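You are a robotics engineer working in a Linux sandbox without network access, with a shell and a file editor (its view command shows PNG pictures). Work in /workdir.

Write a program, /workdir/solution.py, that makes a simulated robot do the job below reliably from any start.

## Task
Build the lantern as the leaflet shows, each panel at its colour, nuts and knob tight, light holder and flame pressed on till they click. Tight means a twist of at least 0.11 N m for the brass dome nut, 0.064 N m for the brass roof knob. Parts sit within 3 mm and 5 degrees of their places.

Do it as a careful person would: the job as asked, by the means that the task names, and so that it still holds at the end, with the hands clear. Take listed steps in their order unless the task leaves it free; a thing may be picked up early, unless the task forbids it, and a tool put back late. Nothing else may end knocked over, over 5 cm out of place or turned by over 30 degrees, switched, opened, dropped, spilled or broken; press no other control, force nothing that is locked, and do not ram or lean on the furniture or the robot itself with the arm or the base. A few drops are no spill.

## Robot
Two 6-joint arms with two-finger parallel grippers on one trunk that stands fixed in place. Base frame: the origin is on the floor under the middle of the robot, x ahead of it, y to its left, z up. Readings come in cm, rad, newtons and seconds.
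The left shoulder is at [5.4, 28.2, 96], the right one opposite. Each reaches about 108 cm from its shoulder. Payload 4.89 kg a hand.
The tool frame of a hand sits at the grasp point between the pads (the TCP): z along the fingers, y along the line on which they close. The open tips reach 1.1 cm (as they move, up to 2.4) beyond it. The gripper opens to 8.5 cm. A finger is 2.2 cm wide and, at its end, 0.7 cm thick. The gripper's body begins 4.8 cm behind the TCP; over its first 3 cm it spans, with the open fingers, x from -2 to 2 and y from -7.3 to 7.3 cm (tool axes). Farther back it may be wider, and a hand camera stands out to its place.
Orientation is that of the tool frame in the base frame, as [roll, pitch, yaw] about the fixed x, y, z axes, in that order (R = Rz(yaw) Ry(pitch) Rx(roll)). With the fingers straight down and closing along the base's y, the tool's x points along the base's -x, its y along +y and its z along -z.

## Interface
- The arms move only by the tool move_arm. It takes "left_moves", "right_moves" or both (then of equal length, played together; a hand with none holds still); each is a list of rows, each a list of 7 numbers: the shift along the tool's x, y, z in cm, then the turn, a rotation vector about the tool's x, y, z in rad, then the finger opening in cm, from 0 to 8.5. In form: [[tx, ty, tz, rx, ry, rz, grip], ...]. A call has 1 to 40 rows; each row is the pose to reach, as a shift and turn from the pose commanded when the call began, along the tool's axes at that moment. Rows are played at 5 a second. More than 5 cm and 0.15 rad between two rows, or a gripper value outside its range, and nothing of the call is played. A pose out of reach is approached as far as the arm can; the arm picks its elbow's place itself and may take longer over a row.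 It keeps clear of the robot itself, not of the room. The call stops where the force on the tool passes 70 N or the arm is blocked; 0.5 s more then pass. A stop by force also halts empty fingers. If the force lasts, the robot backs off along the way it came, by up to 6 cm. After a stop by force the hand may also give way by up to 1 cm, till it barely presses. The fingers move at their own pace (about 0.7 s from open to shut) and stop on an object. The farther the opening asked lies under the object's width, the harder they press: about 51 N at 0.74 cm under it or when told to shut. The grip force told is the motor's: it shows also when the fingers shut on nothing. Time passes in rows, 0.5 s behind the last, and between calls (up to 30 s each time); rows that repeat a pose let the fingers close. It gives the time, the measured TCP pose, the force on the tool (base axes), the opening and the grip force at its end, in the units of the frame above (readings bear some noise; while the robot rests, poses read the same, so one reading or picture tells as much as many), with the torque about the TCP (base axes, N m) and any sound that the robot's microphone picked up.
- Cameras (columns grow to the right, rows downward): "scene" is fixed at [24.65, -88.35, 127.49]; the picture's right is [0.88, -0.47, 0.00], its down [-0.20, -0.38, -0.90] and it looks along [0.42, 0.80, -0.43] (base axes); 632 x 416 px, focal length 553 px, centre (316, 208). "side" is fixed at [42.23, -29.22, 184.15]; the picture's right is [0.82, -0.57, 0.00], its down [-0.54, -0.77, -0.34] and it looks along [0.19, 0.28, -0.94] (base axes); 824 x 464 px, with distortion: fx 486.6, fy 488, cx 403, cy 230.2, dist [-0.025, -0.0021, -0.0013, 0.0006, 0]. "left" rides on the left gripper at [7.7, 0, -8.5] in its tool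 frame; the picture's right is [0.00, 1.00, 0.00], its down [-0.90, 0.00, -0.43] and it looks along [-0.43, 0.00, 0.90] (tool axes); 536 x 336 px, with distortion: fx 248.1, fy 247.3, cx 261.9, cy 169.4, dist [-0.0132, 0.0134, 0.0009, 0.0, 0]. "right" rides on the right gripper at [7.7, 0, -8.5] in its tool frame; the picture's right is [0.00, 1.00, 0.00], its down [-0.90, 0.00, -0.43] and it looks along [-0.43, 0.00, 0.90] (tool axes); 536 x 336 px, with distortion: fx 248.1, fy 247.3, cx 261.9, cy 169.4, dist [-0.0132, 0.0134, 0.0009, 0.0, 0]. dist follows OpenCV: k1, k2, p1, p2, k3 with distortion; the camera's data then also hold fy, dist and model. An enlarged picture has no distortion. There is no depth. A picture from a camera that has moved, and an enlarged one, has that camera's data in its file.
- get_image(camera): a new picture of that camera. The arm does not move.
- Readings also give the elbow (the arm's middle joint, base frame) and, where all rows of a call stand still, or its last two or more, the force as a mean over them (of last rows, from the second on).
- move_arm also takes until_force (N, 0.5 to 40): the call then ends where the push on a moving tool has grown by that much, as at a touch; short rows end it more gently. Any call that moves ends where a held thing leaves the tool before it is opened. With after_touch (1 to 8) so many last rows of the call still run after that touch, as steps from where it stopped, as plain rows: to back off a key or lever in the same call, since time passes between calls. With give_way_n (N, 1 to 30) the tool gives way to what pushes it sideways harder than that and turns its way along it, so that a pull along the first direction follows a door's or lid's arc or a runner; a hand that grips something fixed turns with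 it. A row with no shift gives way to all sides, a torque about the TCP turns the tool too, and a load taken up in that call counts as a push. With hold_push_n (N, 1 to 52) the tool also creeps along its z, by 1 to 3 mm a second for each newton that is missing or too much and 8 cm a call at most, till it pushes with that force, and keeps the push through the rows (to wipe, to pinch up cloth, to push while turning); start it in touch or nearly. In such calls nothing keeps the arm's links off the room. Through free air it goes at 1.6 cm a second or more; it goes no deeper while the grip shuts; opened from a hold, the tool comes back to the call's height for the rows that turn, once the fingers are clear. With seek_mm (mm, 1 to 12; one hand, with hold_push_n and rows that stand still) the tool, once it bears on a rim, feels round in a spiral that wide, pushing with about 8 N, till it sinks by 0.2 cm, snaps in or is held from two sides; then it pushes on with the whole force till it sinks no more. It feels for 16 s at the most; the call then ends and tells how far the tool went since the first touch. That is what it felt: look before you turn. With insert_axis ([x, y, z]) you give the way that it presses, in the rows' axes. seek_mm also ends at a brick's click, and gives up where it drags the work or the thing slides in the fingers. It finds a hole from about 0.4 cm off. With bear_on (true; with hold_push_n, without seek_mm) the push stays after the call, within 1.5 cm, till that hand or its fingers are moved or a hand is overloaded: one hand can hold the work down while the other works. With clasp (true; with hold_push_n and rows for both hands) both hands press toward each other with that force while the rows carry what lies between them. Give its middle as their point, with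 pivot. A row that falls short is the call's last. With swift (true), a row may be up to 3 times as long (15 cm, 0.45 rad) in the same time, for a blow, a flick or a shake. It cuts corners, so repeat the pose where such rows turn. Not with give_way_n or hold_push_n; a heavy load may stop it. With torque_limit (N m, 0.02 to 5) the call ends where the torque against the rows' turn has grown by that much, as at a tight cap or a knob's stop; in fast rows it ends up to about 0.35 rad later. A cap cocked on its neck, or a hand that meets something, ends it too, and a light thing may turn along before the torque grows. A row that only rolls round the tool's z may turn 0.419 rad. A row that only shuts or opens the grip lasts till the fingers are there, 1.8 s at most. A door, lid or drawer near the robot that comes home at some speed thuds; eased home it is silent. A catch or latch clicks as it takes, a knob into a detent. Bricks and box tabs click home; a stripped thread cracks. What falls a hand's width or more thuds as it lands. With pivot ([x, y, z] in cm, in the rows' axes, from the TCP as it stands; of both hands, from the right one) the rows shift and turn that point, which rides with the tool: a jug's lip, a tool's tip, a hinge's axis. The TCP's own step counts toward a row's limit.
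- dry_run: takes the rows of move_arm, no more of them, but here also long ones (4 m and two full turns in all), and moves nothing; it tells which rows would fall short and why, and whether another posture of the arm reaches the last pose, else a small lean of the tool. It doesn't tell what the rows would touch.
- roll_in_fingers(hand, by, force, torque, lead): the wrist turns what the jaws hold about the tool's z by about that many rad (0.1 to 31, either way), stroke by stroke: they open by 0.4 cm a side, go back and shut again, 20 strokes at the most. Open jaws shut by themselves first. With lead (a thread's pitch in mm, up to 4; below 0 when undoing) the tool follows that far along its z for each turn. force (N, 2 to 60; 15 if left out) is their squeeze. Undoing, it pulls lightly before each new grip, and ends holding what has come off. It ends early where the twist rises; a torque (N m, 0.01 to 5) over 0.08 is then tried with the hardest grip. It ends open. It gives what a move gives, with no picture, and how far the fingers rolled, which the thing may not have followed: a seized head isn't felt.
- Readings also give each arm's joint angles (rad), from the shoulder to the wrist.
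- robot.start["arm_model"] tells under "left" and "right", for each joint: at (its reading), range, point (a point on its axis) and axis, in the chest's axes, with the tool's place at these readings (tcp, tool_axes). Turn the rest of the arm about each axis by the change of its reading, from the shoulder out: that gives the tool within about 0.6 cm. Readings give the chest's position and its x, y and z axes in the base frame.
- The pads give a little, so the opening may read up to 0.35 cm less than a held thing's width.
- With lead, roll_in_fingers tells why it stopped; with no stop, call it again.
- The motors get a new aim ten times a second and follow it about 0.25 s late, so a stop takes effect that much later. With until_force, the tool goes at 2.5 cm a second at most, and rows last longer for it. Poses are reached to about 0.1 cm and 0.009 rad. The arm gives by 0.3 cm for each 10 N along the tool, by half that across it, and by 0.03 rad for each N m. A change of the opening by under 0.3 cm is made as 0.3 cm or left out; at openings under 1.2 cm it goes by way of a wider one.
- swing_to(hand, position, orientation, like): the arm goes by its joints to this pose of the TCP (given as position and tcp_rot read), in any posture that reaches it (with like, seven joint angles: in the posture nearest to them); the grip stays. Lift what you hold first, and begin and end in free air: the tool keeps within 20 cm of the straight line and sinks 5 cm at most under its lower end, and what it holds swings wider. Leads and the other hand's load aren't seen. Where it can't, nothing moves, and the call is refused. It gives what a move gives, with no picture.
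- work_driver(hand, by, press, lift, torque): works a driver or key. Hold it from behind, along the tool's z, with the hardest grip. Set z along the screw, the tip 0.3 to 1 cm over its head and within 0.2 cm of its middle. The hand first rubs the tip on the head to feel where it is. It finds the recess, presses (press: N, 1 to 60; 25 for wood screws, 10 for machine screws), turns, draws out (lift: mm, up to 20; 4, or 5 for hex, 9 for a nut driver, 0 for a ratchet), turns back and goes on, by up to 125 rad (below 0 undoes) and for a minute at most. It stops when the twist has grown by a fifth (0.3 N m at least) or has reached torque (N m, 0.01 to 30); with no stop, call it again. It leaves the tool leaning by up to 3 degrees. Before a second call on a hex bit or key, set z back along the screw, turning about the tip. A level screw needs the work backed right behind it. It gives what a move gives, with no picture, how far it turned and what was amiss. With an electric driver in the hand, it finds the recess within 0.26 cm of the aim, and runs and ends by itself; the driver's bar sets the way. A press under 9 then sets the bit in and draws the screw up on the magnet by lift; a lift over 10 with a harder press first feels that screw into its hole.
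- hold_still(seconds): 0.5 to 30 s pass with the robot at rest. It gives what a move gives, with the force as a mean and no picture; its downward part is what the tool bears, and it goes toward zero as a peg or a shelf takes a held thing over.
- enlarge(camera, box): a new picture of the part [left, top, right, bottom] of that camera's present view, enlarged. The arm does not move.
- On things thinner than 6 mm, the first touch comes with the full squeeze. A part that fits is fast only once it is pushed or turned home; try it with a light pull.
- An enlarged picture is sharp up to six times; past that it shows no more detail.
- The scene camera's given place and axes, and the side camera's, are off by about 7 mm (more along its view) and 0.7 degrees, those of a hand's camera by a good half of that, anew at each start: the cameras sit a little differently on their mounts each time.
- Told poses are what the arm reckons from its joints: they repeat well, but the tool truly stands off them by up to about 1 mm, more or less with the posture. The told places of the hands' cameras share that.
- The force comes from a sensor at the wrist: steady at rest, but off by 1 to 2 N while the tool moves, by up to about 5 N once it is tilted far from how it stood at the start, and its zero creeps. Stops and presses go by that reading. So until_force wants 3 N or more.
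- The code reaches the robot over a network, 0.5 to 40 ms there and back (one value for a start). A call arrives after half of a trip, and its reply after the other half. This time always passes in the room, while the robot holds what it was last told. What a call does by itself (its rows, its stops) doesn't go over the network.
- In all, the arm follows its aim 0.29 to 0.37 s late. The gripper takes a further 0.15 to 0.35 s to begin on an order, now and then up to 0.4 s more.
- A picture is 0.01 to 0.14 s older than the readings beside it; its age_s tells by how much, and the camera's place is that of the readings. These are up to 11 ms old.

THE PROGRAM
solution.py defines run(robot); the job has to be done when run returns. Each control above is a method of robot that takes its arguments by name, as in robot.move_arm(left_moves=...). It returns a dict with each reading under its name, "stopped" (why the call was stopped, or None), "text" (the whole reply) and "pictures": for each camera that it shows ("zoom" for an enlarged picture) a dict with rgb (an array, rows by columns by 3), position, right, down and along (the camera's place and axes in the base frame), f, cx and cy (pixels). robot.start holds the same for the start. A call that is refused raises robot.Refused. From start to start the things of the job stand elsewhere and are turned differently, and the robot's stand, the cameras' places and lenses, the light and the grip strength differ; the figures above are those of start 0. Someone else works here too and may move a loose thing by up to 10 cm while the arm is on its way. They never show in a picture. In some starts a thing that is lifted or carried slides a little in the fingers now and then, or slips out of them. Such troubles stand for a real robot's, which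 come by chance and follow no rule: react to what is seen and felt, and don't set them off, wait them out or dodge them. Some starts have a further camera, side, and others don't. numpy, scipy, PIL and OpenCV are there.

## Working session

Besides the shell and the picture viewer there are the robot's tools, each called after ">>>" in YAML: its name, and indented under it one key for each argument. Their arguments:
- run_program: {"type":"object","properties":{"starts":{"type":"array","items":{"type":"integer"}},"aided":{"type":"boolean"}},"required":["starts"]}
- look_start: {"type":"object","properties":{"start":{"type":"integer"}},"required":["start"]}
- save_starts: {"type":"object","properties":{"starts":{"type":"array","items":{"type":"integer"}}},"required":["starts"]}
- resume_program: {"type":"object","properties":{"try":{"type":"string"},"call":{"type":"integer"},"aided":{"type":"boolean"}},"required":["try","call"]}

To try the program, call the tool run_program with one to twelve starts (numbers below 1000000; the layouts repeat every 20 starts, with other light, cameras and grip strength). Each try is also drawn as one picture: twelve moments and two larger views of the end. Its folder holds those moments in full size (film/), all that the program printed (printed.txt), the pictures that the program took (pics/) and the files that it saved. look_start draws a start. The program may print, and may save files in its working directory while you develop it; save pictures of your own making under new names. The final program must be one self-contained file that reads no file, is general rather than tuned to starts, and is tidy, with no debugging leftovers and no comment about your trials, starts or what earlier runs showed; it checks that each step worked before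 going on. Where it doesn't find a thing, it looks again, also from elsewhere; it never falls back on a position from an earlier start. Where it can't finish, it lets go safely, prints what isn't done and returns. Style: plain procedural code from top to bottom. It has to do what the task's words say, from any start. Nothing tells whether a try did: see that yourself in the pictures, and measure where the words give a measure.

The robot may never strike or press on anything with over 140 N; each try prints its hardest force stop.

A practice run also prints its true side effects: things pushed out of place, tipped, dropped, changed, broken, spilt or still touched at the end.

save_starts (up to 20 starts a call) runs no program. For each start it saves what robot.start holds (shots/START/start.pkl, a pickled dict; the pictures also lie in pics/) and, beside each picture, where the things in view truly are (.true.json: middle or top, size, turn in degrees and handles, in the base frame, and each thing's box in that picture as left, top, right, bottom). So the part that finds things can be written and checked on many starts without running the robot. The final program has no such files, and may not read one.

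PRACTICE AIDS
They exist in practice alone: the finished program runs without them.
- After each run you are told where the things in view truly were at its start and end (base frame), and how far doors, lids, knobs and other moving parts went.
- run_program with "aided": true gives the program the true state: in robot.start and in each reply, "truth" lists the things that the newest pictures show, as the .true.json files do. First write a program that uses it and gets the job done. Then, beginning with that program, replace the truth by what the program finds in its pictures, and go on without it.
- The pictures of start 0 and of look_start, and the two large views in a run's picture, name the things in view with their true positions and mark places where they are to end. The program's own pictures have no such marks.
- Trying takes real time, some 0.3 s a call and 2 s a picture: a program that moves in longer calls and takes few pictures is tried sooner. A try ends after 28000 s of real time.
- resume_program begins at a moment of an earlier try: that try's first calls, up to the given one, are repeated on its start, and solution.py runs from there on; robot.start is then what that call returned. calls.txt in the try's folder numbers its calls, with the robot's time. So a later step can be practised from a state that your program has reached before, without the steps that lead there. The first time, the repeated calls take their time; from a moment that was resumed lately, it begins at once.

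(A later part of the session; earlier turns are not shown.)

```bash
cd /workdir && sed -n 1,470p src/handle.py
```

```text
# ---------------------------------------------------------------- getting about

BODY = [box((-5.4, 0), 3.0, (-11.7, -8.0)), box((0, 9.5), 1.7, (-11.3, -8.0)), box(3.8, 3.8, (-16.0, -10.0)),
        box(5.0, 5.0, (-30.0, -16.0))]  # the hand behind its knuckles, in tool axes
JOINT_RADIUS = 5.5
TABLE_SIDE = 60.0                       # the table's half-width
LOW = 5.0                               # a load this high over the trays clears all but the tall parts
OUTWARD = {'left': vec(0, 1, 0), 'right': vec(0, -1, 0)}


def hand_boxes(width):
    """Corners of boxes, in tool axes, that cover the hand at this opening; the two pads come first."""
    y, tip = width / 2, tip_reach(width)
    finger = box(1.15, (y, y + 0.9), (tip - 3.9, tip)), box(1.8, (y, y + 3.0), (-4.8, tip - 3.6))
    return np.array([piece * (1, side, 1) for piece in finger for side in (1, -1)] + [box(2.0, 6.5 + 0.1 * width, (-10.0, -4.8))] + BODY)


def filled(pieces):
    """Points all through the boxes round these pieces."""
    grids = [np.meshgrid(*[np.linspace(low, high, int((high - low) / 1.3) + 2) for low, high in zip(piece.min(0), piece.max(0))])
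             for piece in pieces]
    return np.concatenate([np.stack(grid, -1).reshape(-1, 3) for grid in grids])


def obstacles():
    """Points on the leaflet, the lantern and the tall loose parts."""
    leaflet = [S['leaflet'] + (z / 2, y, z) for y in range(-22, 23, 2) for z in range(0, 28, 2)]
    return np.concatenate([leaflet, apply(S['base'], filled(RIM + RODS + S['built'])), *S['things'].values()])


def box_gap(boxes, points):
    gaps = np.maximum(0, np.maximum(boxes.min(1)[:, None] - points, points - boxes.max(1)[:, None]))
    return float(np.sqrt((gaps ** 2).sum(2).min()))


def hand_gap(G, width, points):
    """How far a hand with its tool at G stays from these points."""
    return box_gap(hand_boxes(width), apply(inv(G), points))


def clearance(hand, G, width, points):
    """How far hand and wrist stay from these points, from what stands beside the table and, the pads apart, from its top."""
    joints = posture(hand, G)[3]
    beside = np.maximum(TABLE_SIDE - np.abs(joints[:, 1] - S['leaflet'][1]), joints[:, 2] - TABLE - 14).min()
    wrist = min(np.linalg.norm(points - joints[:, None], axis=2).min(), joints[:, 2].min() - TRAY - 2.5, beside) - JOINT_RADIUS
    return min(hand_gap(G, width, points), wrist, apply(G, hand_boxes(width)[2:])[..., 2].min() - TRAY)


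def within_reach(hand, T):
    """T with the fingers tipped away from the shoulder as far as it takes to get there."""
    axis = np.cross(level(bearing(T[:3, 3] - S['shoulder', hand])), UP)
    tipped = [shifted(T, np.r_[0, 0, 0, a * axis]) for a in np.arange(0, 0.9, 0.05)]
    return next((M for M in tipped if posture(hand, M)[0] > 0.6), tipped[-1])


def skyline():
    return TABLE + max(piece[:, 2].max() for piece in RODS + S['built'])


def safe_height(hand, T):
    """The TCP height at which the hand, turned like T, and its load pass over everything."""
    lowest_point = (np.r_[hand_boxes(0.0), hand_boxes(8.5)] @ T[2, :3]).min() - 1.3
    if S['held', hand]:
        kind, H = S['held', hand]
        lowest_point = min(lowest_point, lowest(kind, T @ H) - T[2, 3] - 3.0)
    return skyline() - lowest_point


def above(hand, T, height=0.0):
    """A pose over T in which the hand and its load clear everything."""
    M = T
    for _ in range(2):
        height = max(T[2, 3], height, safe_height(hand, M))
        M = within_reach(hand, at_height(T, height))
    return M


def keep_low(hand, T):
    """Takes a load toward T close over the table, where it has not far to fall, while the way is clear. True if it gets there."""
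    (kind, H), start, tall, base = S['held', hand], S['aim', hand], obstacles(), S['base'][:3, 3]
    if lowest(kind, start @ H) > TRAY + LOW + 1.5:
        return False
    direct = norm((T[:3, 3] - base)[:2]) > 9 and lowest(kind, T @ H) < TRAY + LOW + 1.5
    stop = T[:3, 3] if direct else base + (-3, np.copysign(16.5, start[1, 3] - base[1]), 0)
    legs = [raised(G, TRAY + LOW - lowest(kind, G @ H)) for G in (start, frame(stop, start[:3, :3]), frame(stop, T[:3, :3]))]
    way = []
    for A, B in zip([legs[0]] + legs, legs):
        poses = between(hand, A, B, 1.5, 0.14)
        clear = [reachable(hand, G) and lowest(kind, G @ H) > TRAY + LOW - 2 and clearance(hand, G, opening(hand), tall) > 1.5
                 and box_gap(corners_of(kind)[None], apply(inv(G @ H), tall)) > 2.0 for G in poses]
        way += poses[:(clear + [False]).index(False)][-1:]
        if not all(clear):
            direct = False
            break
    if way:
        go(hand, *way)
    return direct


def travel(hand, T, grip=None, alone=True):
    """Up, across and down to T. Unless the hands are to meet, the other one gets out of the way first."""
    if alone:
        park(OTHER[hand])
    if not (S['held', hand] and keep_low(hand, T)):
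        start = S['aim', hand]
        height = max(safe_height(hand, M) for M in [start] + between(hand, start, T, 200, 0.3))
        if start[2, 3] < height - 0.2:
            go(hand, above(hand, start, height))
        go(hand, above(hand, T, height), grip=grip)
    if norm(S['aim', hand] - T) > 0.01:
        go(hand, T)


def park(hand):
    """Takes a hand to its own side; with a load it stays over the table."""
    place = S['leaflet'] - (14, 0, 0) + 34 * OUTWARD[hand] if S['held', hand] else vec(50, 0, 0) + 49 * OUTWARD[hand]
    home = within_reach(hand, at_height(down(place), 108))
    if norm(S['aim', hand] - home) > 0.5:
        travel(hand, home, alone=False)


def lower(hand, distance, limit=4.0, step=0.3, way=-UP):
    """Goes straight down, or along way, until something is felt. Returns how much of the distance is left."""
    goal = S['aim', hand][:3, 3] + distance * way
    for _ in range(int(np.ceil(distance / step / 40))):
        start = S['aim', hand]
        left = (goal - start[:3, 3]) @ way
        shifts = np.linspace(0, left, int(abs(left) / step) + 2)[1:41]
        if play(hand, [frame(d * way) @ start for d in shifts], until_force=limit)['stopped']:
            break
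    return float((goal - tcp(hand)[:3, 3]) @ way)


def settle(hand, T, tolerance=0.04):
    """Works off what the hand, or the foot of its load, is left beside where the pose T would have it, and a wide load's turn."""
    kind, H = S['held', hand] or (None, np.eye(4))
    for n in range(7):
        now, aim = tcp(hand), S['aim', hand]
        askew = kind and n < 3 and size_of(kind) * np.abs(rotvec(T[:3, :3] @ now[:3, :3].T) * (0.4, 0.4, 1)).max() > 0.06
        miss = (T - now if askew else (T - now) @ H)[:3, 3] * (1, 1, 0)
        if askew:
            S['aim', hand] = frame(aim[:3, 3], now[:3, :3])
        elif norm(miss) < tolerance:
            break
        there = frame(aim[:3, 3] + miss, (T if askew else aim)[:3, :3])
        play(hand, [raised(there, 0.2), there])


def ease(hand):
    """Lifts the hand until it no longer presses."""
    for _ in range(4):
        if force(hand)[2] > 2.5:
            play(hand, [raised(S['aim', hand], 0.03 * force(hand)[2])] * 2)
    S['aim', hand] = frame(tcp(hand)[:3, 3], S['aim', hand][:3, :3])


def set_fingers(hand, width):
    S['grip', hand] = min(8.5, width)
    play(hand, [S['aim', hand]] * 3)


def let_go(hand, spare=1.2):
    if S['held', hand]:
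        part_with(hand)
    set_fingers(hand, opening(hand) + spare)


# ---------------------------------------------------------------- looking for things

# Expected errors of a pose, and how far the edges are sought in each round when it is only roughly known.
FIRM, LOOSE, ASKEW = (0.3, 0.3, 0.15, 0.01, 0.01, 0.03), (0.6, 0.6, 0.5, 0.06, 0.06, 0.25), (0.6, 0.6, 0.6, 0.3, 0.3, 0.3)
COARSE = (0.8, 0.6, 0.4, 0.25, 0.15, 0.08, 0.05)
LOOK_ALIKES = ('flame', 'nut', 'knob')
# Where the hands look from: x and y from where the base stood, and the height.
LOOKOUTS = {'right': [(-8, -27, 104), (-17, -36, 106), (2, -32, 100), (-14, -6, 106), (-14, 20, 104), (-10, -52, 106)],
            'left': [(-13, 32, 110), (-20, 22, 110), (-4, 34, 104), (-18, 44, 108), (-12, 6, 106)]}
SPACES = {'right': [(-14, -30, 106), (-10, -48, 106), (-14, 4, 106)], 'left': [(-12, 6, 106), (-16, 20, 108)]}


def lookout(hand, place):
    return within_reach(hand, down(S['leaflet'] * (1, 1, 0) - (14.5, 0, 0) + place))


def lookouts(kind):
    """Hands and tool poses from which to survey the table, beginning where this part is laid out."""
    if 'leaflet' not in S:
        return [('right', down(p)) for p in ((62, -14, 110), (72, -20, 104), (58, -30, 112), (62, 0, 108))]
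    hands = ('left', 'right') if kind in ('post', *SIDES) else ('right', 'left')
    return [(hand, lookout(hand, place)) for hand in hands for place in LOOKOUTS[hand]]


def hand_for(p):
    """The hand that is to look closely at this place: the right one, unless the left gets there more easily."""
    slack = {hand: posture(hand, down(p + 8 * UP))[0] for hand in OTHER}
    return 'right' if slack['right'] > min(2.0, slack['left']) else 'left'


def alike(kind):
    return LOOK_ALIKES if kind in LOOK_ALIKES else (kind,)


def is_loose(kind, T):
    """False for parts of the lantern, drawings on the leaflet, places out of reach, and where nothing would bear a part."""
    if 'leaflet' not in S:
        return True
    p, high = middle(kind, T), lowest(kind, T) - TABLE
    if np.abs(apply(inv(S['base']), p)[:2]).max() < 7:
        borne = high > 1.3 or size_of(kind) > 5
    else:
        borne = -0.8 < high < 3.4 and abs(p[1] - S['leaflet'][1]) < TABLE_SIDE - 2
    on_leaflet = p[0] > S['leaflet'][0] + (3.5 if S['attempt'] else -1.0) and abs(p[1] - S['leaflet'][1]) < 22
    built = any(norm(p - middle(other, S['base'] @ P)) < 1.8 for other, P in S['done'] if other in alike(kind))
    return borne and not (on_leaflet or built) and posture(hand_for(p), down(p))[0] > -12


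def take_stock(view, kinds):
    """Notes where tall parts stand, as the hands have to keep clear of them."""
    for kind in kinds:
        found = [T for score, T in detect(view, kind, STANDING[kind], on_level(view, view['centre'], GROUND), 24)
                 if score > 0.45 and is_loose(kind, T) and (kind != 'roof' or score > 0.55 and gleam(T, [view]) > 0.55)]
        for n, T in enumerate(found[:4 if kind == 'post' else 1]):
            S['things'][kind, n] = apply(T, filled([corners_of(kind)]))


def strike_off(kind, T):
    """Forgets where a part stood that is about to be taken; the pin of a post and the slot of a panel remain."""
    for (other, n), points in list(S['things'].items()):
        if other == kind and (kind != 'post' or norm(points.mean(0) - middle(kind, T)) < 2.5):
            del S['things'][kind, n]
            if kind == 'post':
                S['things']['pin', n] = vec(*points.mean(0)[:2], TRAY) + box(0.4, 0.4, (0, 2))
            elif kind in SIDES:
                S['things']['slot', kind] = points[points[:, 2] < TRAY + 1.6]


def survey(hand, T):
    """A wide view from this pose."""
    travel(hand, T, grip=None if S['held', hand] else 8.5)
    view = look(hand)
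    S.setdefault(('grey', hand), table_grey([view]))
    if hand == 'right' and ('roof', 0) in S['things']:
        take_stock(view, ['roof'])
    return view


def likely(view, kind, centre, radius, least):
    """The few poses round centre in which the view seems most to show the part. After trouble it may lie anyhow, also on the lantern."""
    fallen = (S['attempt'] > 0 or least < 0.4) and 'leaflet' in S
    rests = [T for group in (STANDING, LYING, FALLEN, ON_EDGE, PROPPED)[:5 if fallen else 2] for T in group.get(kind, [])]
    areas = [(vec(*centre[:2], GROUND), radius, 3)]
    if fallen and norm((S['base'][:3, 3] - centre)[:2]) < radius + 5:
        areas += [(apply(S['base'], z * UP), 4, 1) for z in (BASE_FLOOR, 4.2, FRAME_TOP)]
    found = []
    for place, reach, count in areas:
        hits = [(score - 0.1 * norm((middle(kind, T) - centre)[:2]) / radius, T)
                for score, T in detect(view, kind, rests, place, reach) if score > least and is_loose(kind, T)]
        found += sorted(hits, key=lambda hit: -hit[0])[:count]
    return [T for _, T in sorted(found, key=lambda hit: -hit[0])]


def spot(kind, least):
    """Yields likely poses of a loose part: first near where it was last, then wherever a hand's camera can see."""
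    if S['last'] is not None:
        last, p = S['last'], middle(kind, S['last'])
        hand = hand_for(p)
        if lowest(kind, last) < TRAY + 2.5:
            yield raised(last, (GROUND - lowest(kind, last)) * (norm((p - S['base'][:3, 3])[:2]) > 9))
        for yaw in (0.0, 1.6, -1.6):
            T = above(hand, down(p, bearing(p - S['shoulder', hand]) + yaw), skyline() + 9)
            yield from likely(survey(hand, T), kind, p, 13, least)
        yield last
    for hand, T in lookouts(kind):
        view = survey(hand, T)
        yield from likely(view, kind, on_level(view, view['centre'], GROUND), 26, least)


def rests_near(kind, floor, half, views):
    """Fits the part, in each way that it can rest, within half of a point of the floor. Gives how well each suits, and its pose."""
    small, found = kind in LOOK_ALIKES, []
    ways = [(FALLEN, LOOSE)] if small else [(rests, ASKEW) for rests in (STANDING, FALLEN, ON_EDGE, PROPPED)]
    for rests, spread in [(STANDING, LOOSE), (LYING, ASKEW)] + ways:
        for _, T in match(views, kind, rests[kind], floor, half)[:1 + (small or rests is PROPPED)] if kind in rests else ():
            share, T = measure(kind, T, views, spread, COARSE)
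            usual = (0.04 if small else 0.1) * (rests is STANDING and spread is LOOSE)
            found.append(((share + agreement(kind, T, views) + usual) * (share > 0.25), T))
    return found


def identify(kind, guess, half, views):
    """The rest of the part, within half of the guess, that suits these views best. Returns how sure that is, and the pose."""
    z = lowest(kind, guess)
    quality, T = max([(0.0, guess)] + rests_near(kind, vec(*middle(kind, guess)[:2], z), half, views), key=lambda f: f[0])
    p = middle(kind, T)
    if any(rival > quality and norm((middle(other, P) - p)[:2]) < 1.25
           for other in alike(kind) if other != kind for rival, P in rests_near(other, vec(*p[:2], z), 1.2, views)):
        return 0.0, T
    if kind == 'post':
        T = turned_over(kind, T) if T[2, 2] < 0 else T
        T = measure(kind, by_notches(T, views), views, LOOSE)[1] if T[2, 2] > 0.85 else T
    if kind == 'roof' and T[2, 2] > 0.9 and gleam(T, views) < 0.3:
        quality -= 0.5
    if kind == 'nut' and T[2, 2] > 0.9 and shows_bore(T, views):
        T = measure(kind, turned_over(kind, T), views, LOOSE)[1]
    if norm(T[:3, 2] - UP) * min(size_of(kind), 7) < (0.5 if kind in SIDES or kind in LOOK_ALIKES else 0.25):
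        T = frame(middle(kind, T) - middle(kind, flatten(T))) @ flatten(T)
    return quality, by_strip(kind, T, views) if kind in SIDES and T[2, 2] < 0.97 else T


def examine(kind, guess, half):
    """Measures a part, which is within half of the guess, from close by. Returns how sure that is, its pose and the views."""
    p = middle(kind, guess)
    hand, views = hand_for(p), []
    for yaw in (QUARTER, 0.0):
        travel(hand, above(hand, down(p, yaw)), grip=None if S['held', hand] else 8.5)
        views.append(look(hand, p, size_of(kind) + half))
    return *identify(kind, guess, half, views), views


def locate(kind):
    """Finds a loose part. Returns its pose and close views of it."""
    for least, enough in ((0.45, 0.9), (0.32, 0.75)):
        tried, best = [], (enough, None, None)
        for guess in spot(kind, least):
            if all(norm(middle(kind, guess) - p) > 1.0 for p in tried):
                tried.append(middle(kind, guess))
                quality, T, views = examine(kind, guess, max(2.2, 0.6 * size_of(kind)))
                quality -= 0.1 * sum(norm(G[:3, 3] - middle(kind, T)) < size_of(kind) + 3 for G in S['tried'][1:])
                if quality > best[0] and is_loose(kind, T):
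                    best = quality, T, views
                if best[0] > 1.1:
                    break
        if best[1] is not None:
            return best[1:]
    raise Trouble('the %s is not to be found' % kind)


def calibrate(hand, kind, floor=None):
    """Finds how the hand's camera really sits, from views all round of one part, which may stand at a known height. Returns its pose."""
    for guess in spot(kind, 0.4):
        target = middle(kind, guess)
        ahead = bearing(target - S['shoulder', hand])
        views = []
        for yaw, lean in ((1.5, 0), (1.2, 0.4), (0, 0.45), (-1.2, 0.4), (-1.5, 0), (0, 0)):
            T = down(target, ahead + yaw, lean)
            T[:3, 3] -= T[:3, 2] * (safe_height(hand, T) + 0.5 - target[2]) / np.cos(lean)
            travel(hand, within_reach(hand, T))
            views.append(look(hand, target, size_of(kind) + 0.5))
        matches = match(views[-1:], kind, STANDING[kind], vec(*target[:2], guess[2, 3]), 2.0)
        start = at_height(matches[0][1] if matches else guess, floor or GROUND)
        x, share = fit(MODELS[kind], lambda x, view: inv(view['told'] @ shifted(np.eye(4), x)) @ shifted(start, np.r_[x[6:9], 0, 0, x[9]]),
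                       [0.4] * 3 + [0.01] * 3 + [1.0, 1.0, 0.002 if floor else 0.4, 0.15], views, (1.4, 1.2, 1.0, 0.8, 0.6, 0.4, 0.25, 0.15, 0.1, 0.06))
        if share > 0.5:
            S['fix', hand] = shifted(np.eye(4), x)
            return shifted(start, np.r_[x[6:9], 0, 0, x[9]])
    raise Trouble('the %s is not to be found' % kind)


# ---------------------------------------------------------------- choosing a grip

# Where a standing part is gripped: its width there, and the height of the fingertips over its foot.
GRIPS = {'holder': (4.5, 0.3), 'light': (3.8, 1.0), 'flame': (1.28, 0.3), 'post': (2.2, 7.8), 'frame': (3.81, -0.2),
         'nut': (1.75, 0.3), 'roof': (2.36, 2.9), 'knob': (2.2, 0.6)}
# A part on its side: its width, how far from its foot it is gripped, and the tilt from which it rights itself when stood up.
SIDE_GRIPS = {'flame': (1.28, 0.8, 0.2), 'nut': (1.75, 1.1, 0.25), 'knob': (2.2, 1.7, 0.05), 'light': (3.8, 1.4, 0.5),
              'post': (2.2, 9.5, 0.0), 'roof': (7.38, 0.9, 0.7)}
# A panel by its faces: the lean of the fingers in its plane, and how far aside and how high their tips are.
FACE_GRIPS = [(0, 0, 7.9), (0.3, -1.2, 8.0), (0.6, -2.3, 8.1), (0, 1.8, 9.0), (0, 0, 9.8), (1.05, 2.0, 5.5), (0.9, 2.0, 5.5), (1.2, 2.0, 5.5),
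              (QUARTER, 2.0, 5.0), (2.1, 2.0, 4.5), (2.6, 1.5, 3.6), (np.pi, 0, 4.0), (np.pi, 0, 2.2), (0.6, 1.5, 8.0)]
BESIDE_PANEL = np.concatenate([filled([box(1.1, (3.9, 6.1), (0, POST_HEIGHT)), box(0.3, (4.7, 5.3), (0, ROD_TOP - BASE_FLOOR))]) * (1, side, 1)
                               for side in (1, -1)])                    # its posts and their rods, in a panel's frame
MOST_LEAN = 1.05                        # beyond this the hand's body would touch the table
PANEL_WIDTH = 8.6                       # a little more than the jaws open by themselves
WEDGED = 8.57                           # open jaws that read more than this still have a panel between them


def tips_at(p, yaw, lean, width):
    """The tool pose that puts the middle of the fingertips at p."""
    return down(p, yaw, lean) @ frame((0, 0, -tip_reach(width)))


def face_grips():
    """Costs and tool poses, in a panel's frame, of the grips on its faces."""
    return [(0.08 * n, tips_at((0, -side * y, z), camera * side * QUARTER, camera * lean, 0.3))
            for n, (lean, y, z) in enumerate(FACE_GRIPS) for side in ((1, -1) if y else (1,)) for camera in (1, -1)]


def lies_flat(kind, T):
    return abs(T[2, 0]) > 0.998 and lowest(kind, T) < TRAY + 0.5


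def aslant(tip, way, tilt, width):
    """The two tool poses that put one fingertip at tip, and the other ahead of it along way and raised by the tilt."""
    R = rot(tilt * np.cross(way, UP))
    return [frame(tip + R @ (width / 2 * way), R) @ tips_at((0, 0, 0), bearing(way) + a, 0, width) for a in (QUARTER, -QUARTER)]


def edge_grips(kind, T):
    """Costs and tool poses that put one fingertip on the top beside a flat panel, and the other just over it."""
    grips = []
    for side, along in ((side, along) for side in (1, -1) for along in (0, -3, 3)):
        near, across = apply(T, (0, -side * PANEL_WIDTH / 2, PANEL_HEIGHT / 2 + along)), level(bearing(side * T[:3, 1]))
        tip = vec(*near[:2], lowest(kind, T)) - 0.5 * across
        grips += [(0.25 * abs(along) + near[2] - tip[2], G) for G in aslant(tip, across, 0.095 + max(0, side * T[2, 1]), 8.5)]
    return grips


def rubbing(G):
    """Tool poses that rub the lower fingertip along the top against a flat panel, and lay the other one down beyond it."""
    side, rows = np.sign(G[2, 1]), np.arange(40)
    across, tip = level(bearing(side * G[:3, 1])), frame(apply(G, (0, -4.25 * side, tip_reach(8.5))))
    return [shifted(tip, np.r_[d * across, a * np.cross(UP, across)]) @ inv(tip) @ G
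            for d, a in zip(np.interp(rows, (7, 17, 39), (0.62, 1.05, 1.3)), np.interp(rows, (0, 5, 18, 39), (0, -0.025, -0.025, 0.115)))]


def scoop_grips(T):
    """Costs, tool poses and widths of the grips that put one fingertip under a raised edge of a panel, and the other over it."""
    normal, halves, grips = T[:3, 0] * np.sign(T[2, 0]), (0, PANEL_WIDTH / 2, PANEL_HEIGHT / 2), []
    for axis, side, along in ((axis, side, along) for axis in (1, 2) for side in (1, -1) for along in (0, 1, -1)):
        outward, beside = side * T[:3, axis], T[:3, 3 - axis]
        edge = apply(T, PANEL_HEIGHT / 2 * UP) + halves[axis] * outward + along * (halves[3 - axis] - 1.4) * beside - 0.15 * normal
        for skew, tilt in ((skew, tilt) for skew in (0, 0.4, -0.4) for tilt in (0.85, 0.7, 0.55, 0.4)):
            way = level(bearing(-outward) + skew)
            fingers, jaws = np.sin(tilt) * way - np.cos(tilt) * UP, np.cos(tilt) * way + np.sin(tilt) * UP
            sure, depth = (min(1.6, (edge[2] - 1.1 * abs(beside[2]) - top - 0.7 * np.sin(tilt)) / np.cos(tilt)) for top in (TRAY, TABLE))
            if sure > 0.1 and jaws @ normal > 0.35:
                width = max(0.6, (0.4 - depth * fingers @ normal) / (jaws @ normal))
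                cost = 2.6 - sure + np.arccos(jaws @ normal) + 1.5 * abs(skew)
                grips += [(cost, G, width) for G in aslant(edge - 1.1 * abs(skew) * way + depth * fingers, way, tilt, width)]
    return grips


def scooping(G):
    """The tool poses, from G on, that slide the lower fingertip under a panel's edge and swing that edge up."""
    way = level(bearing(G[:3, 2]))
    return [frame(ahead * way + up * UP) @ G for ahead, up in ((1.0, 0.1), (1.7, 4.0), (4.0, 9.0))]


def side_grips(kind, T, yaw):
    """Ways to grip a part that has fallen with its foot toward yaw: leaning over its head to stand it up, or else just to move it."""
    (width, along, slack), tilt = SIDE_GRIPS[kind], float(np.arccos(np.clip(T[2, 2], -1, 1)))
    P = frame(R=rz(yaw + np.pi) @ rot([0, tilt, 0]))
    P = frame(middle(kind, T) - middle(kind, P)) @ P
    best, p = np.clip(tilt - MOST_LEAN - slack, 0, 0.6), apply(P, along * UP)
    p[2] = max(lowest(kind, P) + 0.12, p[2] - 1.8)
    small = kind in LOOK_ALIKES and tilt < 2.8
    leans = [(lean, camera) for lean in {best, 0.0, 0.35, -0.35, 0.7, -0.6, 0.9, -0.9} for camera in (1, -1)]
    grips = [(2 * abs(skew) + 0.2 * abs(lean - best) + 1.2 * (tilt - lean > MOST_LEAN + slack + 0.01 or camera < 0 and kind != 'post'), P,
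              tips_at(p + 1.1 * abs(np.sin(lean)) * UP, yaw + skew + np.pi * (camera < 0), camera * lean, width), width)
             for lean, camera in leans for skew in (0, 0.15, -0.15) + (0.4, -0.4, 0.7, -0.7) * small]
    length, p = np.ptp(corners_of(kind)[:, 2]), vec(*middle(kind, P)[:2], p[2])
    return grips + [(2.2 + 0.3 * abs(lean), P, tips_at(p + 1.1 * abs(np.sin(lean)) * UP, yaw + camera * QUARTER, lean, length), length)
                    for lean, camera in leans if small]                 # by its ends


def ways_to_grip(kind, T):
    """The ways to close the fingers on a part at rest: (cost, the part's pose, the tool's pose, the width gripped)."""
    if kind in SIDES:
        by_faces = [(cost, T, T @ G, 0.3) for cost, G in face_grips()] if abs(T[2, 0]) < 0.92 else []
        by_edges = [(cost + 2, T, G, PANEL_WIDTH) for cost, G in edge_grips(kind, T)] if lies_flat(kind, T) else []
        return by_faces + by_edges + [(cost, T, G, width) for cost, G, width in scoop_grips(T) if abs(T[2, 0]) > 0.6]
    if T[2, 2] < 0.85 and kind in SIDE_GRIPS:
        ends = [T, turned_over(kind, T)] if kind == 'post' and T[2, 2] < 0.15 else [T]
        return [grip for P in ends for turn in (np.arange(12) * np.pi / 6 if P[2, 2] < -0.97 else [0])
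                for grip in side_grips(kind, P, bearing(-P[:3, 2]) + turn)]
    width, height = GRIPS[kind]
    if kind == 'frame':
        return [(0.0, T, T @ tips_at(5.1 * level(a) + height * UP, a + b, 0, width), width) for a in SIDES.values() for b in (QUARTER, -QUARTER)]
    yaws = SIDES.values() if kind in ('post', 'roof') else np.arange(24) * np.pi / 12
```

```bash
cd /workdir && sed -n 470,911p src/handle.py
```

```text
    yaws = SIDES.values() if kind in ('post', 'roof') else np.arange(24) * np.pi / 12
    return [(abs(lean), T, T @ tips_at((height + 0.9 * abs(lean)) * UP, a, lean, width), width) for a in yaws for lean in (0, 0.4, -0.4, 0.75, -0.75)]


def is_ready(hand, kind, H, goals):
    """Whether a part that sits in this hand at H can be brought straight to one of the goals. The left hand sets only panels."""
    if kind in SIDES:
        suits = H[2, 2] < -0.8 and apply(inv(H), tip_reach(0.3) * UP)[2] < PANEL_HEIGHT - 1.2 and hand_gap(inv(H), 1.5, BESIDE_PANEL) > 0.1
    else:
        slid = kind in LOOK_ALIKES and apply(inv(H), tip_reach(1.5) * UP)[2] > GRIPS[kind][1] + 0.6
        suits = hand == 'right' and H[2, 2] < -0.95 and not slid
    return suits and any(reachable(hand, raised(T @ inv(H), 2.5)) for T in goals)


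def detour(hand, kind, H, width, goals):
    """The cost of the handling that is still needed with a part that sits in this hand at H."""
    if is_ready(hand, kind, H, goals):
        return 0.1 * min(abs(posture(hand, T @ inv(H))[2]) for T in goals)
    if kind in SIDES:
        giving = apply(inv(H), filled(hand_boxes(width)))
        return 1.5 if hand == 'left' and all(hand_gap(G, 2.4, giving) > 0.3 for _, G in face_grips()[:2]) else 3.5
    return 1.5 + 0.3 * (hand == 'left')


def is_scoop(kind, width):
    return kind in SIDES and 0.3 < width < PANEL_WIDTH


def way_out(G):
    """The direction from which the fingers come: from above, unless they close aslant."""
    return UP if abs(G[2, 1]) < 0.05 else -G[:3, 2]


def step_back(kind, T, G, gap):
    """The shift that takes the open fingers from the grip G to just clear of the part at T."""
    out, pads = way_out(G), apply(G, np.concatenate(hand_boxes(gap)[:2]))
    return frame((0.8 + (apply(T, corners_of(kind)) @ out).max() - (pads @ out).min()) * out)


def choose_grip(kind, T, views, goals):
    """The grip that leaves most room and least work. Returns the hand, the part's pose, the tool's, the width and the opening, or None."""
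    floor, tall = lowest(kind, T), obstacles()
    rooms = [room(view, vec(*middle(kind, T)[:2], floor + 0.6), size_of(kind) + 4, (kind, T)) for view in views]
    options = [(cost + detour(hand, kind, inv(G) @ P, width, goals) + 0.05 * abs(posture(hand, G)[2]) + 0.5 * max(0, G[:3, 2] @ OUTWARD[hand])
                + sum(norm(G - other) < 1.0 for other in S['tried']), hand, P, G, width)
               for cost, P, G, width in ways_to_grip(kind, T) for hand in OTHER if G[2, 2] < 0.05 and reachable(hand, G, frame(3 * way_out(G)) @ G)]
    least, best = np.inf, None
    for cost, hand, P, G, width in sorted(options, key=lambda option: option[0]):
        for spare in (1.4, 0.7) if cost < least else ():
            gap = min(8.5, width + spare)
            lows = [G] + (rubbing(G)[-1:] if width == PANEL_WIDTH else scooping(G) if is_scoop(kind, width) else [])
            before = [step_back(kind, P, G, gap) @ G] * int(way_out(G)[2] < 1)
            free = min(clearance(hand, raised(M, d), gap, tall) for M in before + lows for d in (0, 3, 7, 11))
            tips = np.concatenate([apply(M, filled(hand_boxes(gap)[:2])) for M in lows])
            tips = tips[tips[:, 2] < floor + 1.8]
            bare = np.mean([np.clip(distance(tips).min(), -0.7, 0.7) for distance in rooms]) if len(tips) else 0.7
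            total = cost + 0.4 * (1.4 - spare) + 0.7 - bare + 1.5 * max(0, 0.8 - free) + 2.0 * (bare < 0.05 and len(S['tried']) > 0)
            if total < least and (free > 0.3 and bare > -0.25 * len(S['tried']) if width == PANEL_WIDTH else free > 0.05):
                least, best = total, (hand, P, G, width, gap)
    return best


# ---------------------------------------------------------------- taking, handing over and putting down

def is_slack(hand, kind):
    """Whether the fingers press on nothing. The tea light is held too gently to tell."""
    return kind != 'light' and S['now'][hand + '_gripper_force'] < 2.0


def close_on(hand, kind, T, G, width):
    """Shuts the fingers on the part at T. The hand is near G, and the pads draw the part in line with them."""
    set_fingers(hand, 8.2 if width == PANEL_WIDTH else width - 0.14 if kind == 'light' else 0.0)      # the tea light's shell is thin
    if abs(opening(hand) - width) > 0.27 or is_slack(hand, kind):
        raise Trouble('the fingers did not close on the %s' % kind)
    miss, H, tips = inv(tcp(hand)) @ G, inv(G) @ T, frame(tip_reach(width) * UP)
    if abs(H[1, 2]) < 0.9:
        H = tips @ frame(R=rot(np.arcsin(H[1, 2]) * unit(np.cross((0, 1, 0), H[:3, 2])))) @ inv(tips) @ H
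    S['held', hand] = kind, frame(miss[:3, 3] * (1, 0, 1), rot(rotvec(miss[:3, :3]) * (0, 1, 0))) @ H
    S['width', hand] = opening(hand)


def straddle(hand, kind, T):
    """Gets the fingers round a flat panel's edges; rubbing on the top spreads them. Returns the poses of the panel and the tool."""
    poses = rubbing(S['aim', hand])
    go(hand, poses[0], step=0.2)
    rest = force(hand)[2]
    play(hand, poses, hold_push_n=rest + 18)
    play(hand, [S['aim', hand]] * 6, hold_push_n=max(1.0, rest + 6))
    G = S['aim', hand] = tcp(hand)
    across = level(bearing(G[:3, 1]))
    return frame(((apply(G, tip_reach(8.5) * UP) - middle(kind, T)) @ across) * across) @ T, G


def in_line(H, p):
    """A panel's pose H in the tool's frame, once the pads have swung it about p into their plane."""
    turn = np.cross(H[:3, 0] * np.sign(H[1, 0]), (0, 1, 0))
    return frame(p * (1, 0, 1), rot(np.arcsin(norm(turn)) * unit(turn))) @ frame(-p) @ H


def scoop(hand, kind, T, G):
    """Pinches a raised edge of a panel and lifts it, so that it swings in line with the pads. Returns its pose and the tool's."""
    if lower(hand, (G - S['aim', hand])[:3, 3] @ G[:3, 2] + 0.5, 3.0, 0.2, G[:3, 2]) > 2.3:
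        raise Trouble('something is in the way of the fingers at the %s panel' % kind)
    under, *swing = scooping(S['aim', hand])
    go(hand, raised(S['aim', hand], 0.1), under, step=0.3)
    H = inv(tcp(hand)) @ T
    H = in_line(H, min(apply(H, filled([corners_of(kind)])), key=lambda p: p[2] + 9 * (abs(p[0]) > 1.1)))
    set_fingers(hand, 0.0)
    go(hand, *swing, raised(swing[-1], max(0.0, TRAY + 1 - lowest(kind, swing[-1] @ H))), step=1.0)
    return tcp(hand) @ H, tcp(hand)


def hand_with_room(path, width, tall):
    """A hand that can follow these tool poses, coming down to the first and going up from the last, or None."""
    poses = path + [raised(G, d) for G in (path[0], path[-1]) for d in (4, 8, 12)]
    return next((hand for hand in ('right', 'left') if reachable(hand, *poses) and all(clearance(hand, G, width, tall) > 0.05 for G in poses)), None)


def drag(kind, T, views):
    """Draws a fallen panel under the fingertips to bare top, toward the open table in front of the lantern."""
    p, tall, flat = middle(kind, T), obstacles(), lies_flat(kind, T)
    body = apply(T, filled([corners_of(kind), box(0.1, 5.8, (4.5, 7.5))]))      # with room for the fingers
    rooms = [room(view, p, 22, (kind, T)) for view in views + [look(views[0]['camera'])]]
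    turns, options = bearing(S['base'][:3, 0]) + np.arange(24) * np.pi / 12, []
    for shift in (d * level(a) for a in turns for d in (2.5, 5, 7.5, 10)):
        covered = [np.mean(np.max([distance(body + t * shift) for distance in rooms], 0) < 0.5) for t in (0.3, 0.7, 1.15)]
        cramped = max(0, 10 - np.linalg.norm(tall - p - shift - 7 * UP, axis=1).min()) \
            + 2 * max(0, 1.5 - box_gap(corners_of(kind)[None], apply(inv(T), tall - shift))) + max(0, S['leaflet'][0] - 28 - p[0] - shift[0])
        far = norm(np.abs(p + shift - S['leaflet'] + (26.5, 0, 0))[:2] - (0, 13))
        cost = cramped + (15 * sum(covered) + 0.15 * far if flat else 15 * covered[2] + 0.5 * far)      # a propped one slides over the tray's rim
        for q in apply(T, [(0, y, z) for y in (-2.8, 0, 2.8) for z in (2, 6, 10)]):
            tried = sum(norm(apply(G, 2.4 * UP) - q - shift) < 2.5 for G in S['tried'])
            options.append((cost + tried + 0.3 * norm(q - p - 3 * unit(shift)) + 0.7 * (q[2] - p[2]), q + 0.15 * UP, shift))
    for _, q, shift in sorted(options, key=lambda option: option[0])[:60]:
        for G in (tips_at(q + 1.1 * abs(np.sin(lean)) * UP, yaw, lean, 2.0) for lean in (0, 0.4, -0.4) for yaw in turns[::3]):
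            hand = hand_with_room([frame(t * shift) @ G for t in (0, 0.5, 1)], 2.0, tall)
            if hand:
                S['tried'].append(frame(shift) @ G)
                travel(hand, raised(G, 3.0), grip=2.0)
                push = max(1.0, 5 + force(hand)[2])
                if lower(hand, 3.8, 3.0, 0.25) < 1.6:
                    play(hand, [frame(t * shift) @ S['aim', hand] for t in np.linspace(-0.3, 1, 30).clip(0)], hold_push_n=push)
                    S['last'] = frame(shift) @ T
                return True
    return False


def nudge(kind, T):
    """Pushes a part that the fingers cannot get round aside with their tips, rather to where there is more room."""
    p, tall, options = middle(kind, T), obstacles(), []
    turns = bearing(S['base'][:3, 0]) + np.arange(24) * np.pi / 12
    for way in map(level, turns[::2]):
        behind = vec(*p[:2], lowest(kind, T) + 0.15) + (((apply(T, corners_of(kind)) - p) @ way).min() - 1.5) * way
        space = box_gap(corners_of(kind)[None], apply(inv(T), tall - 2.5 * way))
        cost = sum(norm(apply(G, 2.4 * UP) - behind) < 1.5 for G in S['tried']) - min(space, 4) - 3 * way[0] * (p[0] < S['leaflet'][0] - 25)
        options += [(cost + abs(lean), tips_at(behind + 1.1 * abs(np.sin(lean)) * UP, yaw, lean, 0), way)
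                    for yaw in turns for lean in (0, 0.4, -0.4, 0.8, -0.8)]
    for _, G, way in sorted(options, key=lambda option: option[0]):
        hand = hand_with_room([frame(d * way) @ G for d in (0, 0.8, 1.6)], 0.0, tall)
        if hand:
            S['tried'].append(G)
            travel(hand, raised(G, 3.0), grip=0.0)
            if lower(hand, 3.4, 3.0, 0.25) < 1.2:
                go(hand, raised(S['aim', hand], 0.1))
                lower(hand, 2.8, way=way)
            return True
    return False


def reach_for(hand, kind, T, G, gap, views):
    """Brings the open fingers close to the grip G, and measures the part once more. Returns its pose and the grip as they now are."""
    back = step_back(kind, T, G, gap)
    travel(hand, above(hand, back @ G), grip=gap)
    go(hand, back @ G, wary=S['attempt'] > 0)
    sight = [look(hand, apply(G, (0, 0, 2)), min(size_of(kind), 5) + 1)]
    share, now = measure(kind, T, sight, FIRM)
    if share < 0.25 or norm(now[:3, 3] - T[:3, 3]) > 0.5:
        raise Trouble('the %s is no longer where it was seen' % kind)
    shift = frame(middle(kind, measure(kind, now, views + sight * 2, FIRM, (0.2, 0.15, 0.08, 0.05))[1]) - middle(kind, T))
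    settle(hand, back @ shift @ G, 0.06)
    return shift @ T, shift @ G


def come_down(hand, kind, T, G, gap):
    """Takes the open fingers to the grip G. If that is close over the top, their tips feel for it."""
    out, height = way_out(G), apply(G, np.concatenate(hand_boxes(gap)[:2]))[:, 2].min() - lowest(kind, T)
    deeper = 0.45 if height < 0.15 and kind != 'frame' else 0.0
    short = lower(hand, (S['aim', hand] - G)[:3, 3] @ out + deeper, 3.0, 0.2 if deeper else 0.35, -out)
    if short > deeper + max(0.0, -height) + min(0.15 + 0.15 * len(S['tried']), 0.7):
        raise Trouble('something is in the way of the fingers at the %s' % kind)
    if deeper or short > 0.15:
        go(hand, raised(S['aim', hand], 0.1))


def take(kind, T, views, goals):
    """Grips a part that was just measured, with whichever hand suits, and lifts it a little. One that lies badly is moved first."""
    strike_off(kind, T)
    S['last'] = T
    choice, fallen = choose_grip(kind, T, views, goals), kind in SIDES and abs(T[2, 0]) > 0.85
    shift = (choice is None or (len(S['tried']) + 1) % (3 if fallen else 4) == 0) and not (kind in ('post', *SIDES) and T[2, 2] > 0.97)
    if shift and (fallen and drag(kind, T, views) or nudge(kind, T)) or choice is None:
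        raise Trouble('the %s lies where no hand can take it' % kind)
    hand, T, G, width, gap = choice
    S['tried'].append(G)
    S['around'] = [(look(views[0]['camera']), middle(kind, T), (kind, T))] if kind in SIDE_GRIPS else []
    T, G = reach_for(hand, kind, T, G, gap, views)
    if is_scoop(kind, width):
        close_on(hand, kind, *scoop(hand, kind, T, G), 0.3)
    else:
        come_down(hand, kind, T, G, gap)
        close_on(hand, kind, *(straddle(hand, kind, T) if width == PANEL_WIDTH else (T, G)), width)
    if lower(hand, 3.0, 4.0 if kind in LOOK_ALIKES else 25.0, 0.5, UP) > 1.5:
        let_go(hand)
        raise Trouble('the %s is stuck' % kind)
    S['tried'].pop()


def check_hold(hand, least=0.3):
    """Measures how the load sits in the fingers now; it may have slid down or tipped in them. Of a panel, only the edge would show."""
    kind, H = S['held', hand]
    if opening(hand) < S['width', hand] - 0.25 or is_slack(hand, kind):
        raise Trouble('the %s slipped out of the fingers' % part_with(hand))
    if kind in SIDES:
        return H
    view = look(hand, middle(kind, tcp(hand) @ H), size_of(kind) + 1.0, past_load=False)
    pivot = frame((0, 0, 1.5), rot([0, np.arctan2(-tcp(hand)[2, 0], -tcp(hand)[2, 2]), 0]))      # its z is the way that things slide

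    def refit(slide, tip, spread, reaches, bonus):
        def sits(x):
            return pivot @ shifted(frame(slide * UP, rot([0, tip, 0])), x) @ inv(pivot) @ H

        x, share = fit(MODELS[kind], lambda x, view: inv(eye(view)) @ view['tool'] @ sits(x), spread, [view], reaches)
        return share + bonus, share, sits(x * (1, 0, 1, 1, 1, 1))      # the pads keep it centred

    slides = np.arange(0, min(3.0, size_of(kind)), 0.7)
    tries = [refit(0, 0, (0.005, 0.15, 0.04, 0.005, 0.012, 0.02), COARSE[3:], 0.12)]
    if tries[0][1] < 0.75:
        tries += [refit(slide, 0, (0.005, 0.15, 0.5, 0.005, 0.012, 0.02), COARSE[1:], 0) for slide in slides]
    if kind in ('post', *LOOK_ALIKES) and max(share for _, share, _ in tries) < 0.4:
        tries += [refit(slide, tip, (0.05, 0.15, 0.5, 0.005, 0.15, 0.02), COARSE[1:], -0.1) for slide in slides[::2] for tip in (0, 0.15, -0.15)]
    _, share, now = max(tries, key=lambda t: t[0])
    if share < least:
        raise Trouble('the %s does not sit in the fingers as it should' % kind)
    S['held', hand] = kind, now if share > 0.3 else H
    return S['held', hand][1]


def bring(hand, T, least=0.3):
    """Lowers the load to 2.5 over the pose T, looking how it sits. Returns the tool pose that would put it at T."""
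    go(hand, raised(T @ inv(check_hold(hand, least)), 2.5))
    G = T @ inv(check_hold(hand, least))
    go(hand, raised(G, 2.5))
    return G


def ways_to_set_down(kind, H):
    """Costs and orientations of the tool that stand the load up, or else lay it down with its head to the robot."""
    angle = np.arctan2(H[0, 2], -H[2, 2])
    upright, flat = (np.clip(a, -MOST_LEAN, MOST_LEAN) for a in (-angle, np.copysign(QUARTER, angle) - angle))
    leans = [(0.0, -angle)] * int(abs(angle) < MOST_LEAN or kind == 'post') + [(4.0, flat), (7.0, flat / 2)]
    if kind in SIDE_GRIPS and MOST_LEAN < abs(angle) < MOST_LEAN + SIDE_GRIPS[kind][2] + 0.12:
        leans.append((0.3, upright))
    if abs(H[1, 2]) > 0.9:              # held by its ends
        leans = [(4.0, 0.0)]
    turns = [(cost, down((0, 0, 0), yaw, lean)) for cost, lean in leans for yaw in np.arange(-np.pi, np.pi, np.pi / 10)]
    return [(cost + (G @ H)[0, 2] * (cost > 1) + 0.1 * abs(bearing(-G[:3, 0])), G) for cost, G in turns]


def open_spaces(hand):
    """Yields wide views, with a point to begin at and the part that is gone from them: first the one from over where the load lay."""
    if S['around']:
        yield S['around'].pop()
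    for place in SPACES[hand]:
        yield survey(hand, lookout(hand, place)), lookout(hand, place)[:3, 3], None


def free_place(hand):
    """A pose in which the load rests on a bare piece of top, back from the table's edge, that the right hand can get at."""
    (kind, H), tall, best = S['held', hand], obstacles(), (np.inf, None)
    ways = ways_to_set_down(kind, H)
    for view, point, gone in open_spaces(hand):
        centre = vec(*point[:2], TRAY)
        distance = room(view, centre, 30, gone)
        spots = ground(centre, 16, 1.0, TRAY).reshape(-1, 3)
        spots = spots[(spots[:, 0] > S['leaflet'][0] - 30.5) & (abs(spots[:, 1] - S['leaflet'][1]) < 45) & (distance(spots) > 1.0)]
        back, aside, from_lantern = *np.abs(spots - S['leaflet']).T[:2], np.linalg.norm(spots - S['base'][:3, 3], axis=1)
        awkward = 0.02 * np.linalg.norm(spots - centre, axis=1) + 0.06 * np.maximum(0, back - 23) + 0.05 * np.maximum(0, aside - 33)
        options = []
        for cost, G in ways if len(spots) else ():
            G = frame(-vec(*middle(kind, G @ H)[:2], lowest(kind, G @ H))) @ G
            load, body = apply(G @ H, filled([corners_of(kind)])), apply(G, filled(hand_boxes(opening(hand) + 1.2)))
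            if apply(G, hand_boxes(opening(hand) + 1.2)[2:])[..., 2].min() < 0:
                continue
            bare = np.min([distance(spots + (*xy, 0)) - margin for points, margin in ((load, 3.5), (body[body[:, 2] < 3.5], 0.8))
                           for xy in np.unique(np.round(points[:, :2]), axis=0)], 0)
            costs = cost + awkward + 1.5 * np.maximum(0, -bare) - 0.2 * np.minimum(bare, 2) + 0.12 * (1 + G[2, 2]) * np.maximum(0, 22 - from_lantern)
            options += [(c, frame(p) @ G, p) for c, p in zip(costs, spots)]
        for cost, G, p in sorted(options, key=lambda option: option[0]):
            if cost > best[0]:
                break
            if reachable(hand, G, raised(G, 10), spare=1.0) and reachable('right', down(p + 11 * UP), spare=2.5) and \
                    np.linalg.norm((tall - p)[:, :2], axis=1).min() > 5 and clearance(hand, raised(G, 1), opening(hand) + 1.2, tall) > 1.0:
                best = cost, G @ H
        if best[0] < 1.5 + min(cost for cost, _ in ways):
            break
    if best[1] is None:
        raise Trouble('there is no free place to put the %s' % kind)
    return best[1]


def set_down(hand):
    """Puts the load on a free place, upright if the grip allows."""
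    kind = S['held', hand][0]
    check_hold(hand, 0)
    T = free_place(hand)
    travel(hand, raised(T @ inv(S['held', hand][1]), LOW))
    bring(hand, T, 0)
    lower(hand, 5.0, 3.0, 0.25)
    let_go(hand)
    go(hand, raised(S['aim', hand] @ frame((0, 0, -5.0 if kind == 'post' else -3.5)), 0.5))


def meetings(giver, grips):
    """Yields poses for a panel and grips on it for the other hand, the handiest first; the poorer grips come only at need."""
    kind, H = S['held', giver]
    swings = [np.zeros(3)] + [a * level(b) for a in (0.3, 0.6, 0.9) for b in np.arange(8) * np.pi / 4]
    places = [(0.03 * back + 0.04 * up, vec(S['leaflet'][0] - back, S['base'][1, 3] + 14.5, skyline() + up)) for back in (19, 23, 27) for up in (2, 5, 9)]
    for some in ([grip for grip in grips if low <= grip[0] < high] for low, high in ((0, 1.4), (1.4, 3.4), (3.4, 99))):
        for first in range(0, len(some), 4):
            options = []
            for (cost, grip), swing, yaw in product(some[first:first + 4], swings, np.arange(12) * np.pi / 6):
                P = frame(R=rot(swing)) @ down((0, 0, 0), yaw) @ inv(grip)
                gives, takes = (P @ inv(H))[:3, 2], (P @ grip)[:3, 2]
                strain = 1.5 * norm(swing) + 2 * max(0, gives[2] + 0.4) + (gives - takes) @ OUTWARD[giver] - 0.3 * gives[0]
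                options += [(cost + strain + extra, frame(p - middle(kind, P)) @ P, grip) for extra, p in places]
            yield from (option[1:] for option in sorted(options, key=lambda option: option[0]))


def meeting(giver, goals):
    """Where the other hand can take over a panel. Returns the panel's pose, the grip on it and tool poses to see its faces from."""
    (kind, H), taker, tall = S['held', giver], OTHER[giver], obstacles()
    giving = apply(inv(H), filled(hand_boxes(opening(giver) + 0.5)))
    grips = [(cost + detour(taker, kind, inv(G), 0.3, goals) + sum(norm(G - other) < 1.0 for other in S['tried']), G)
             for cost, G in face_grips() if (H @ G)[2, 2] > -0.6 and hand_gap(G, 2.4, giving) > 0.3]
    for P, grip in meetings(giver, sorted(grips, key=lambda grip: grip[0])):
        own, G = [P @ inv(H) @ frame((0, 0, -d)) for d in (0, 10)], P @ grip
        if not (reachable(giver, *own, spare=1.0) and reachable(taker, G, G @ frame((0, 0, -7)), spare=1.0)):
            continue
        other = apply(P, giving)
        sights = [V for V in (G @ frame((0, 0, -7), rz(a)) for a in (QUARTER, -QUARTER))
                  if V[:3, 0] @ own[0][:3, 2] > -0.5 and reachable(taker, V) and abs(posture(taker, V)[2] - posture(taker, G)[2]) < 2
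                  and clearance(taker, V, 2.4, other) > 1.5]
        if sights and min(clearance(giver, M, opening(giver), tall) for M in own) > 2 and min(clearance(taker, M, 2.4, tall) for M in [G] + sights) > 2:
            return P, grip, sights
    raise Trouble('the hands cannot meet to pass the %s panel' % kind)


def rock_off(hand):
    """Frees jaws that hold a panel by its edges while the other hand has it. They open no wider, so they are drawn off, rocking."""
    start, squeeze, tips = S['aim', hand], S['grip', hand], frame(tip_reach(8.5) * UP)
    set_fingers(hand, 8.5)
    try:
        for _ in range(2):
            play(hand, [S['aim', hand] @ tips @ frame(-0.04 * k * UP, rot([0, 0.15 * np.sin(k * np.pi / 4), 0])) @ inv(tips) for k in range(1, 41)])
            if opening(hand) < WEDGED:
                break
    finally:
        if opening(hand) > WEDGED:
            S['held', OTHER[hand]] = None
            go(hand, start, grip=squeeze)
            raise Trouble('the panel stays wedged in the %s hand' % hand)


def hand_over(giver, goals, anyway=True):
    """Shows a panel to the other hand, which takes it over unless it may as well stay where it is."""
    kind, H, taker = S['held', giver][0], check_hold(giver), OTHER[giver]
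    T, grip, sights = meeting(giver, goals)
    near = T @ grip @ frame((0, 0, -7))
    aside = frame(22 * OUTWARD[taker]) @ near
    S['tried'].append(grip)
    travel(giver, T @ inv(H))
    travel(taker, aside, grip=2.4, alone=False)
    T, views = tcp(giver) @ check_hold(giver), []
    try:
        go(taker, near)
        for V in sights + [near]:
            go(taker, V)
            views.append(look(taker, middle(kind, T), 7.5))
            views[-1]['fingers'] += [apply(inv(eye(views[-1])) @ tcp(giver), piece) for piece in finger_shapes(opening(giver))]
        pads = frame(apply(tcp(giver), (0, 0, 1.5)), tcp(giver)[:3, :3])
        for tips in ((0,), (0.2, -0.2, 0.4, -0.4)):
            guesses = [raised(pads @ frame(R=rot([0, tip, 0])) @ inv(pads) @ T, -slide) for tip in tips for slide in (0, 1, 2, 3)]
            share, P = max((measure(kind, guess, views, ASKEW, COARSE) for guess in guesses), key=lambda m: m[0])
            if share > 0.6:
                break
        if share < 0.35:
            raise Trouble('the %s panel is not in the %s hand as it should be' % (kind, giver))
        righted = by_near_end(kind, P, views)
        H = inv(tcp(giver)) @ righted
        S['held', giver] = kind, H if S['width', giver] > 7 else in_line(H, middle(kind, H))
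        if righted is not P or is_ready(giver, *S['held', giver], goals) and not anyway:
            S['tried'].pop()
            return
        if hand_gap(P @ grip, 2.4, apply(tcp(giver), filled(hand_boxes(opening(giver))))) < 0.1:
            raise Trouble('the %s panel has slid in the fingers' % kind)
        go(taker, P @ grip @ frame((0, 0, -5.5)))
        if lower(taker, 5.5, way=(P @ grip)[:3, 2]) > 1.0:
            raise Trouble('something is in the way of the fingers at the %s panel' % kind)
        close_on(taker, kind, P, P @ grip, 0.3)
        if S['width', giver] > 7:
            rock_off(giver)
        let_go(giver, 2.0)
    finally:
        if S['held', taker]:
            go(giver, S['aim', giver] @ frame((0, 0, -10)))
            park(giver)
        else:
            set_fingers(taker, 2.4)
            go(taker, near, aside)


def carrier():
    return next((hand for hand in OTHER if S['held', hand]), None)


def fetch(kind, goals):
    """Gets a part into a hand so that it can be brought to one of the goals. After trouble it is looked at, or now and then gripped anew."""
    anew = carrier() and (S['attempt'] % 3 == 0 or kind in SIDES)
    for _ in range(6):
        if not carrier():
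            T, views = locate(kind)
            take(kind, T, views, goals)
            anew = kind in SIDES and T[2, 2] < 0.97
        hand = carrier()
        if is_ready(hand, *S['held', hand], goals) and not anew:
            return
        if kind in SIDES:
            hand_over(hand, goals, S['attempt'] % 3 == 0)
        else:
            set_down(hand)
        anew = False
    raise Trouble('the %s does not come to sit right in the hand' % kind)
```

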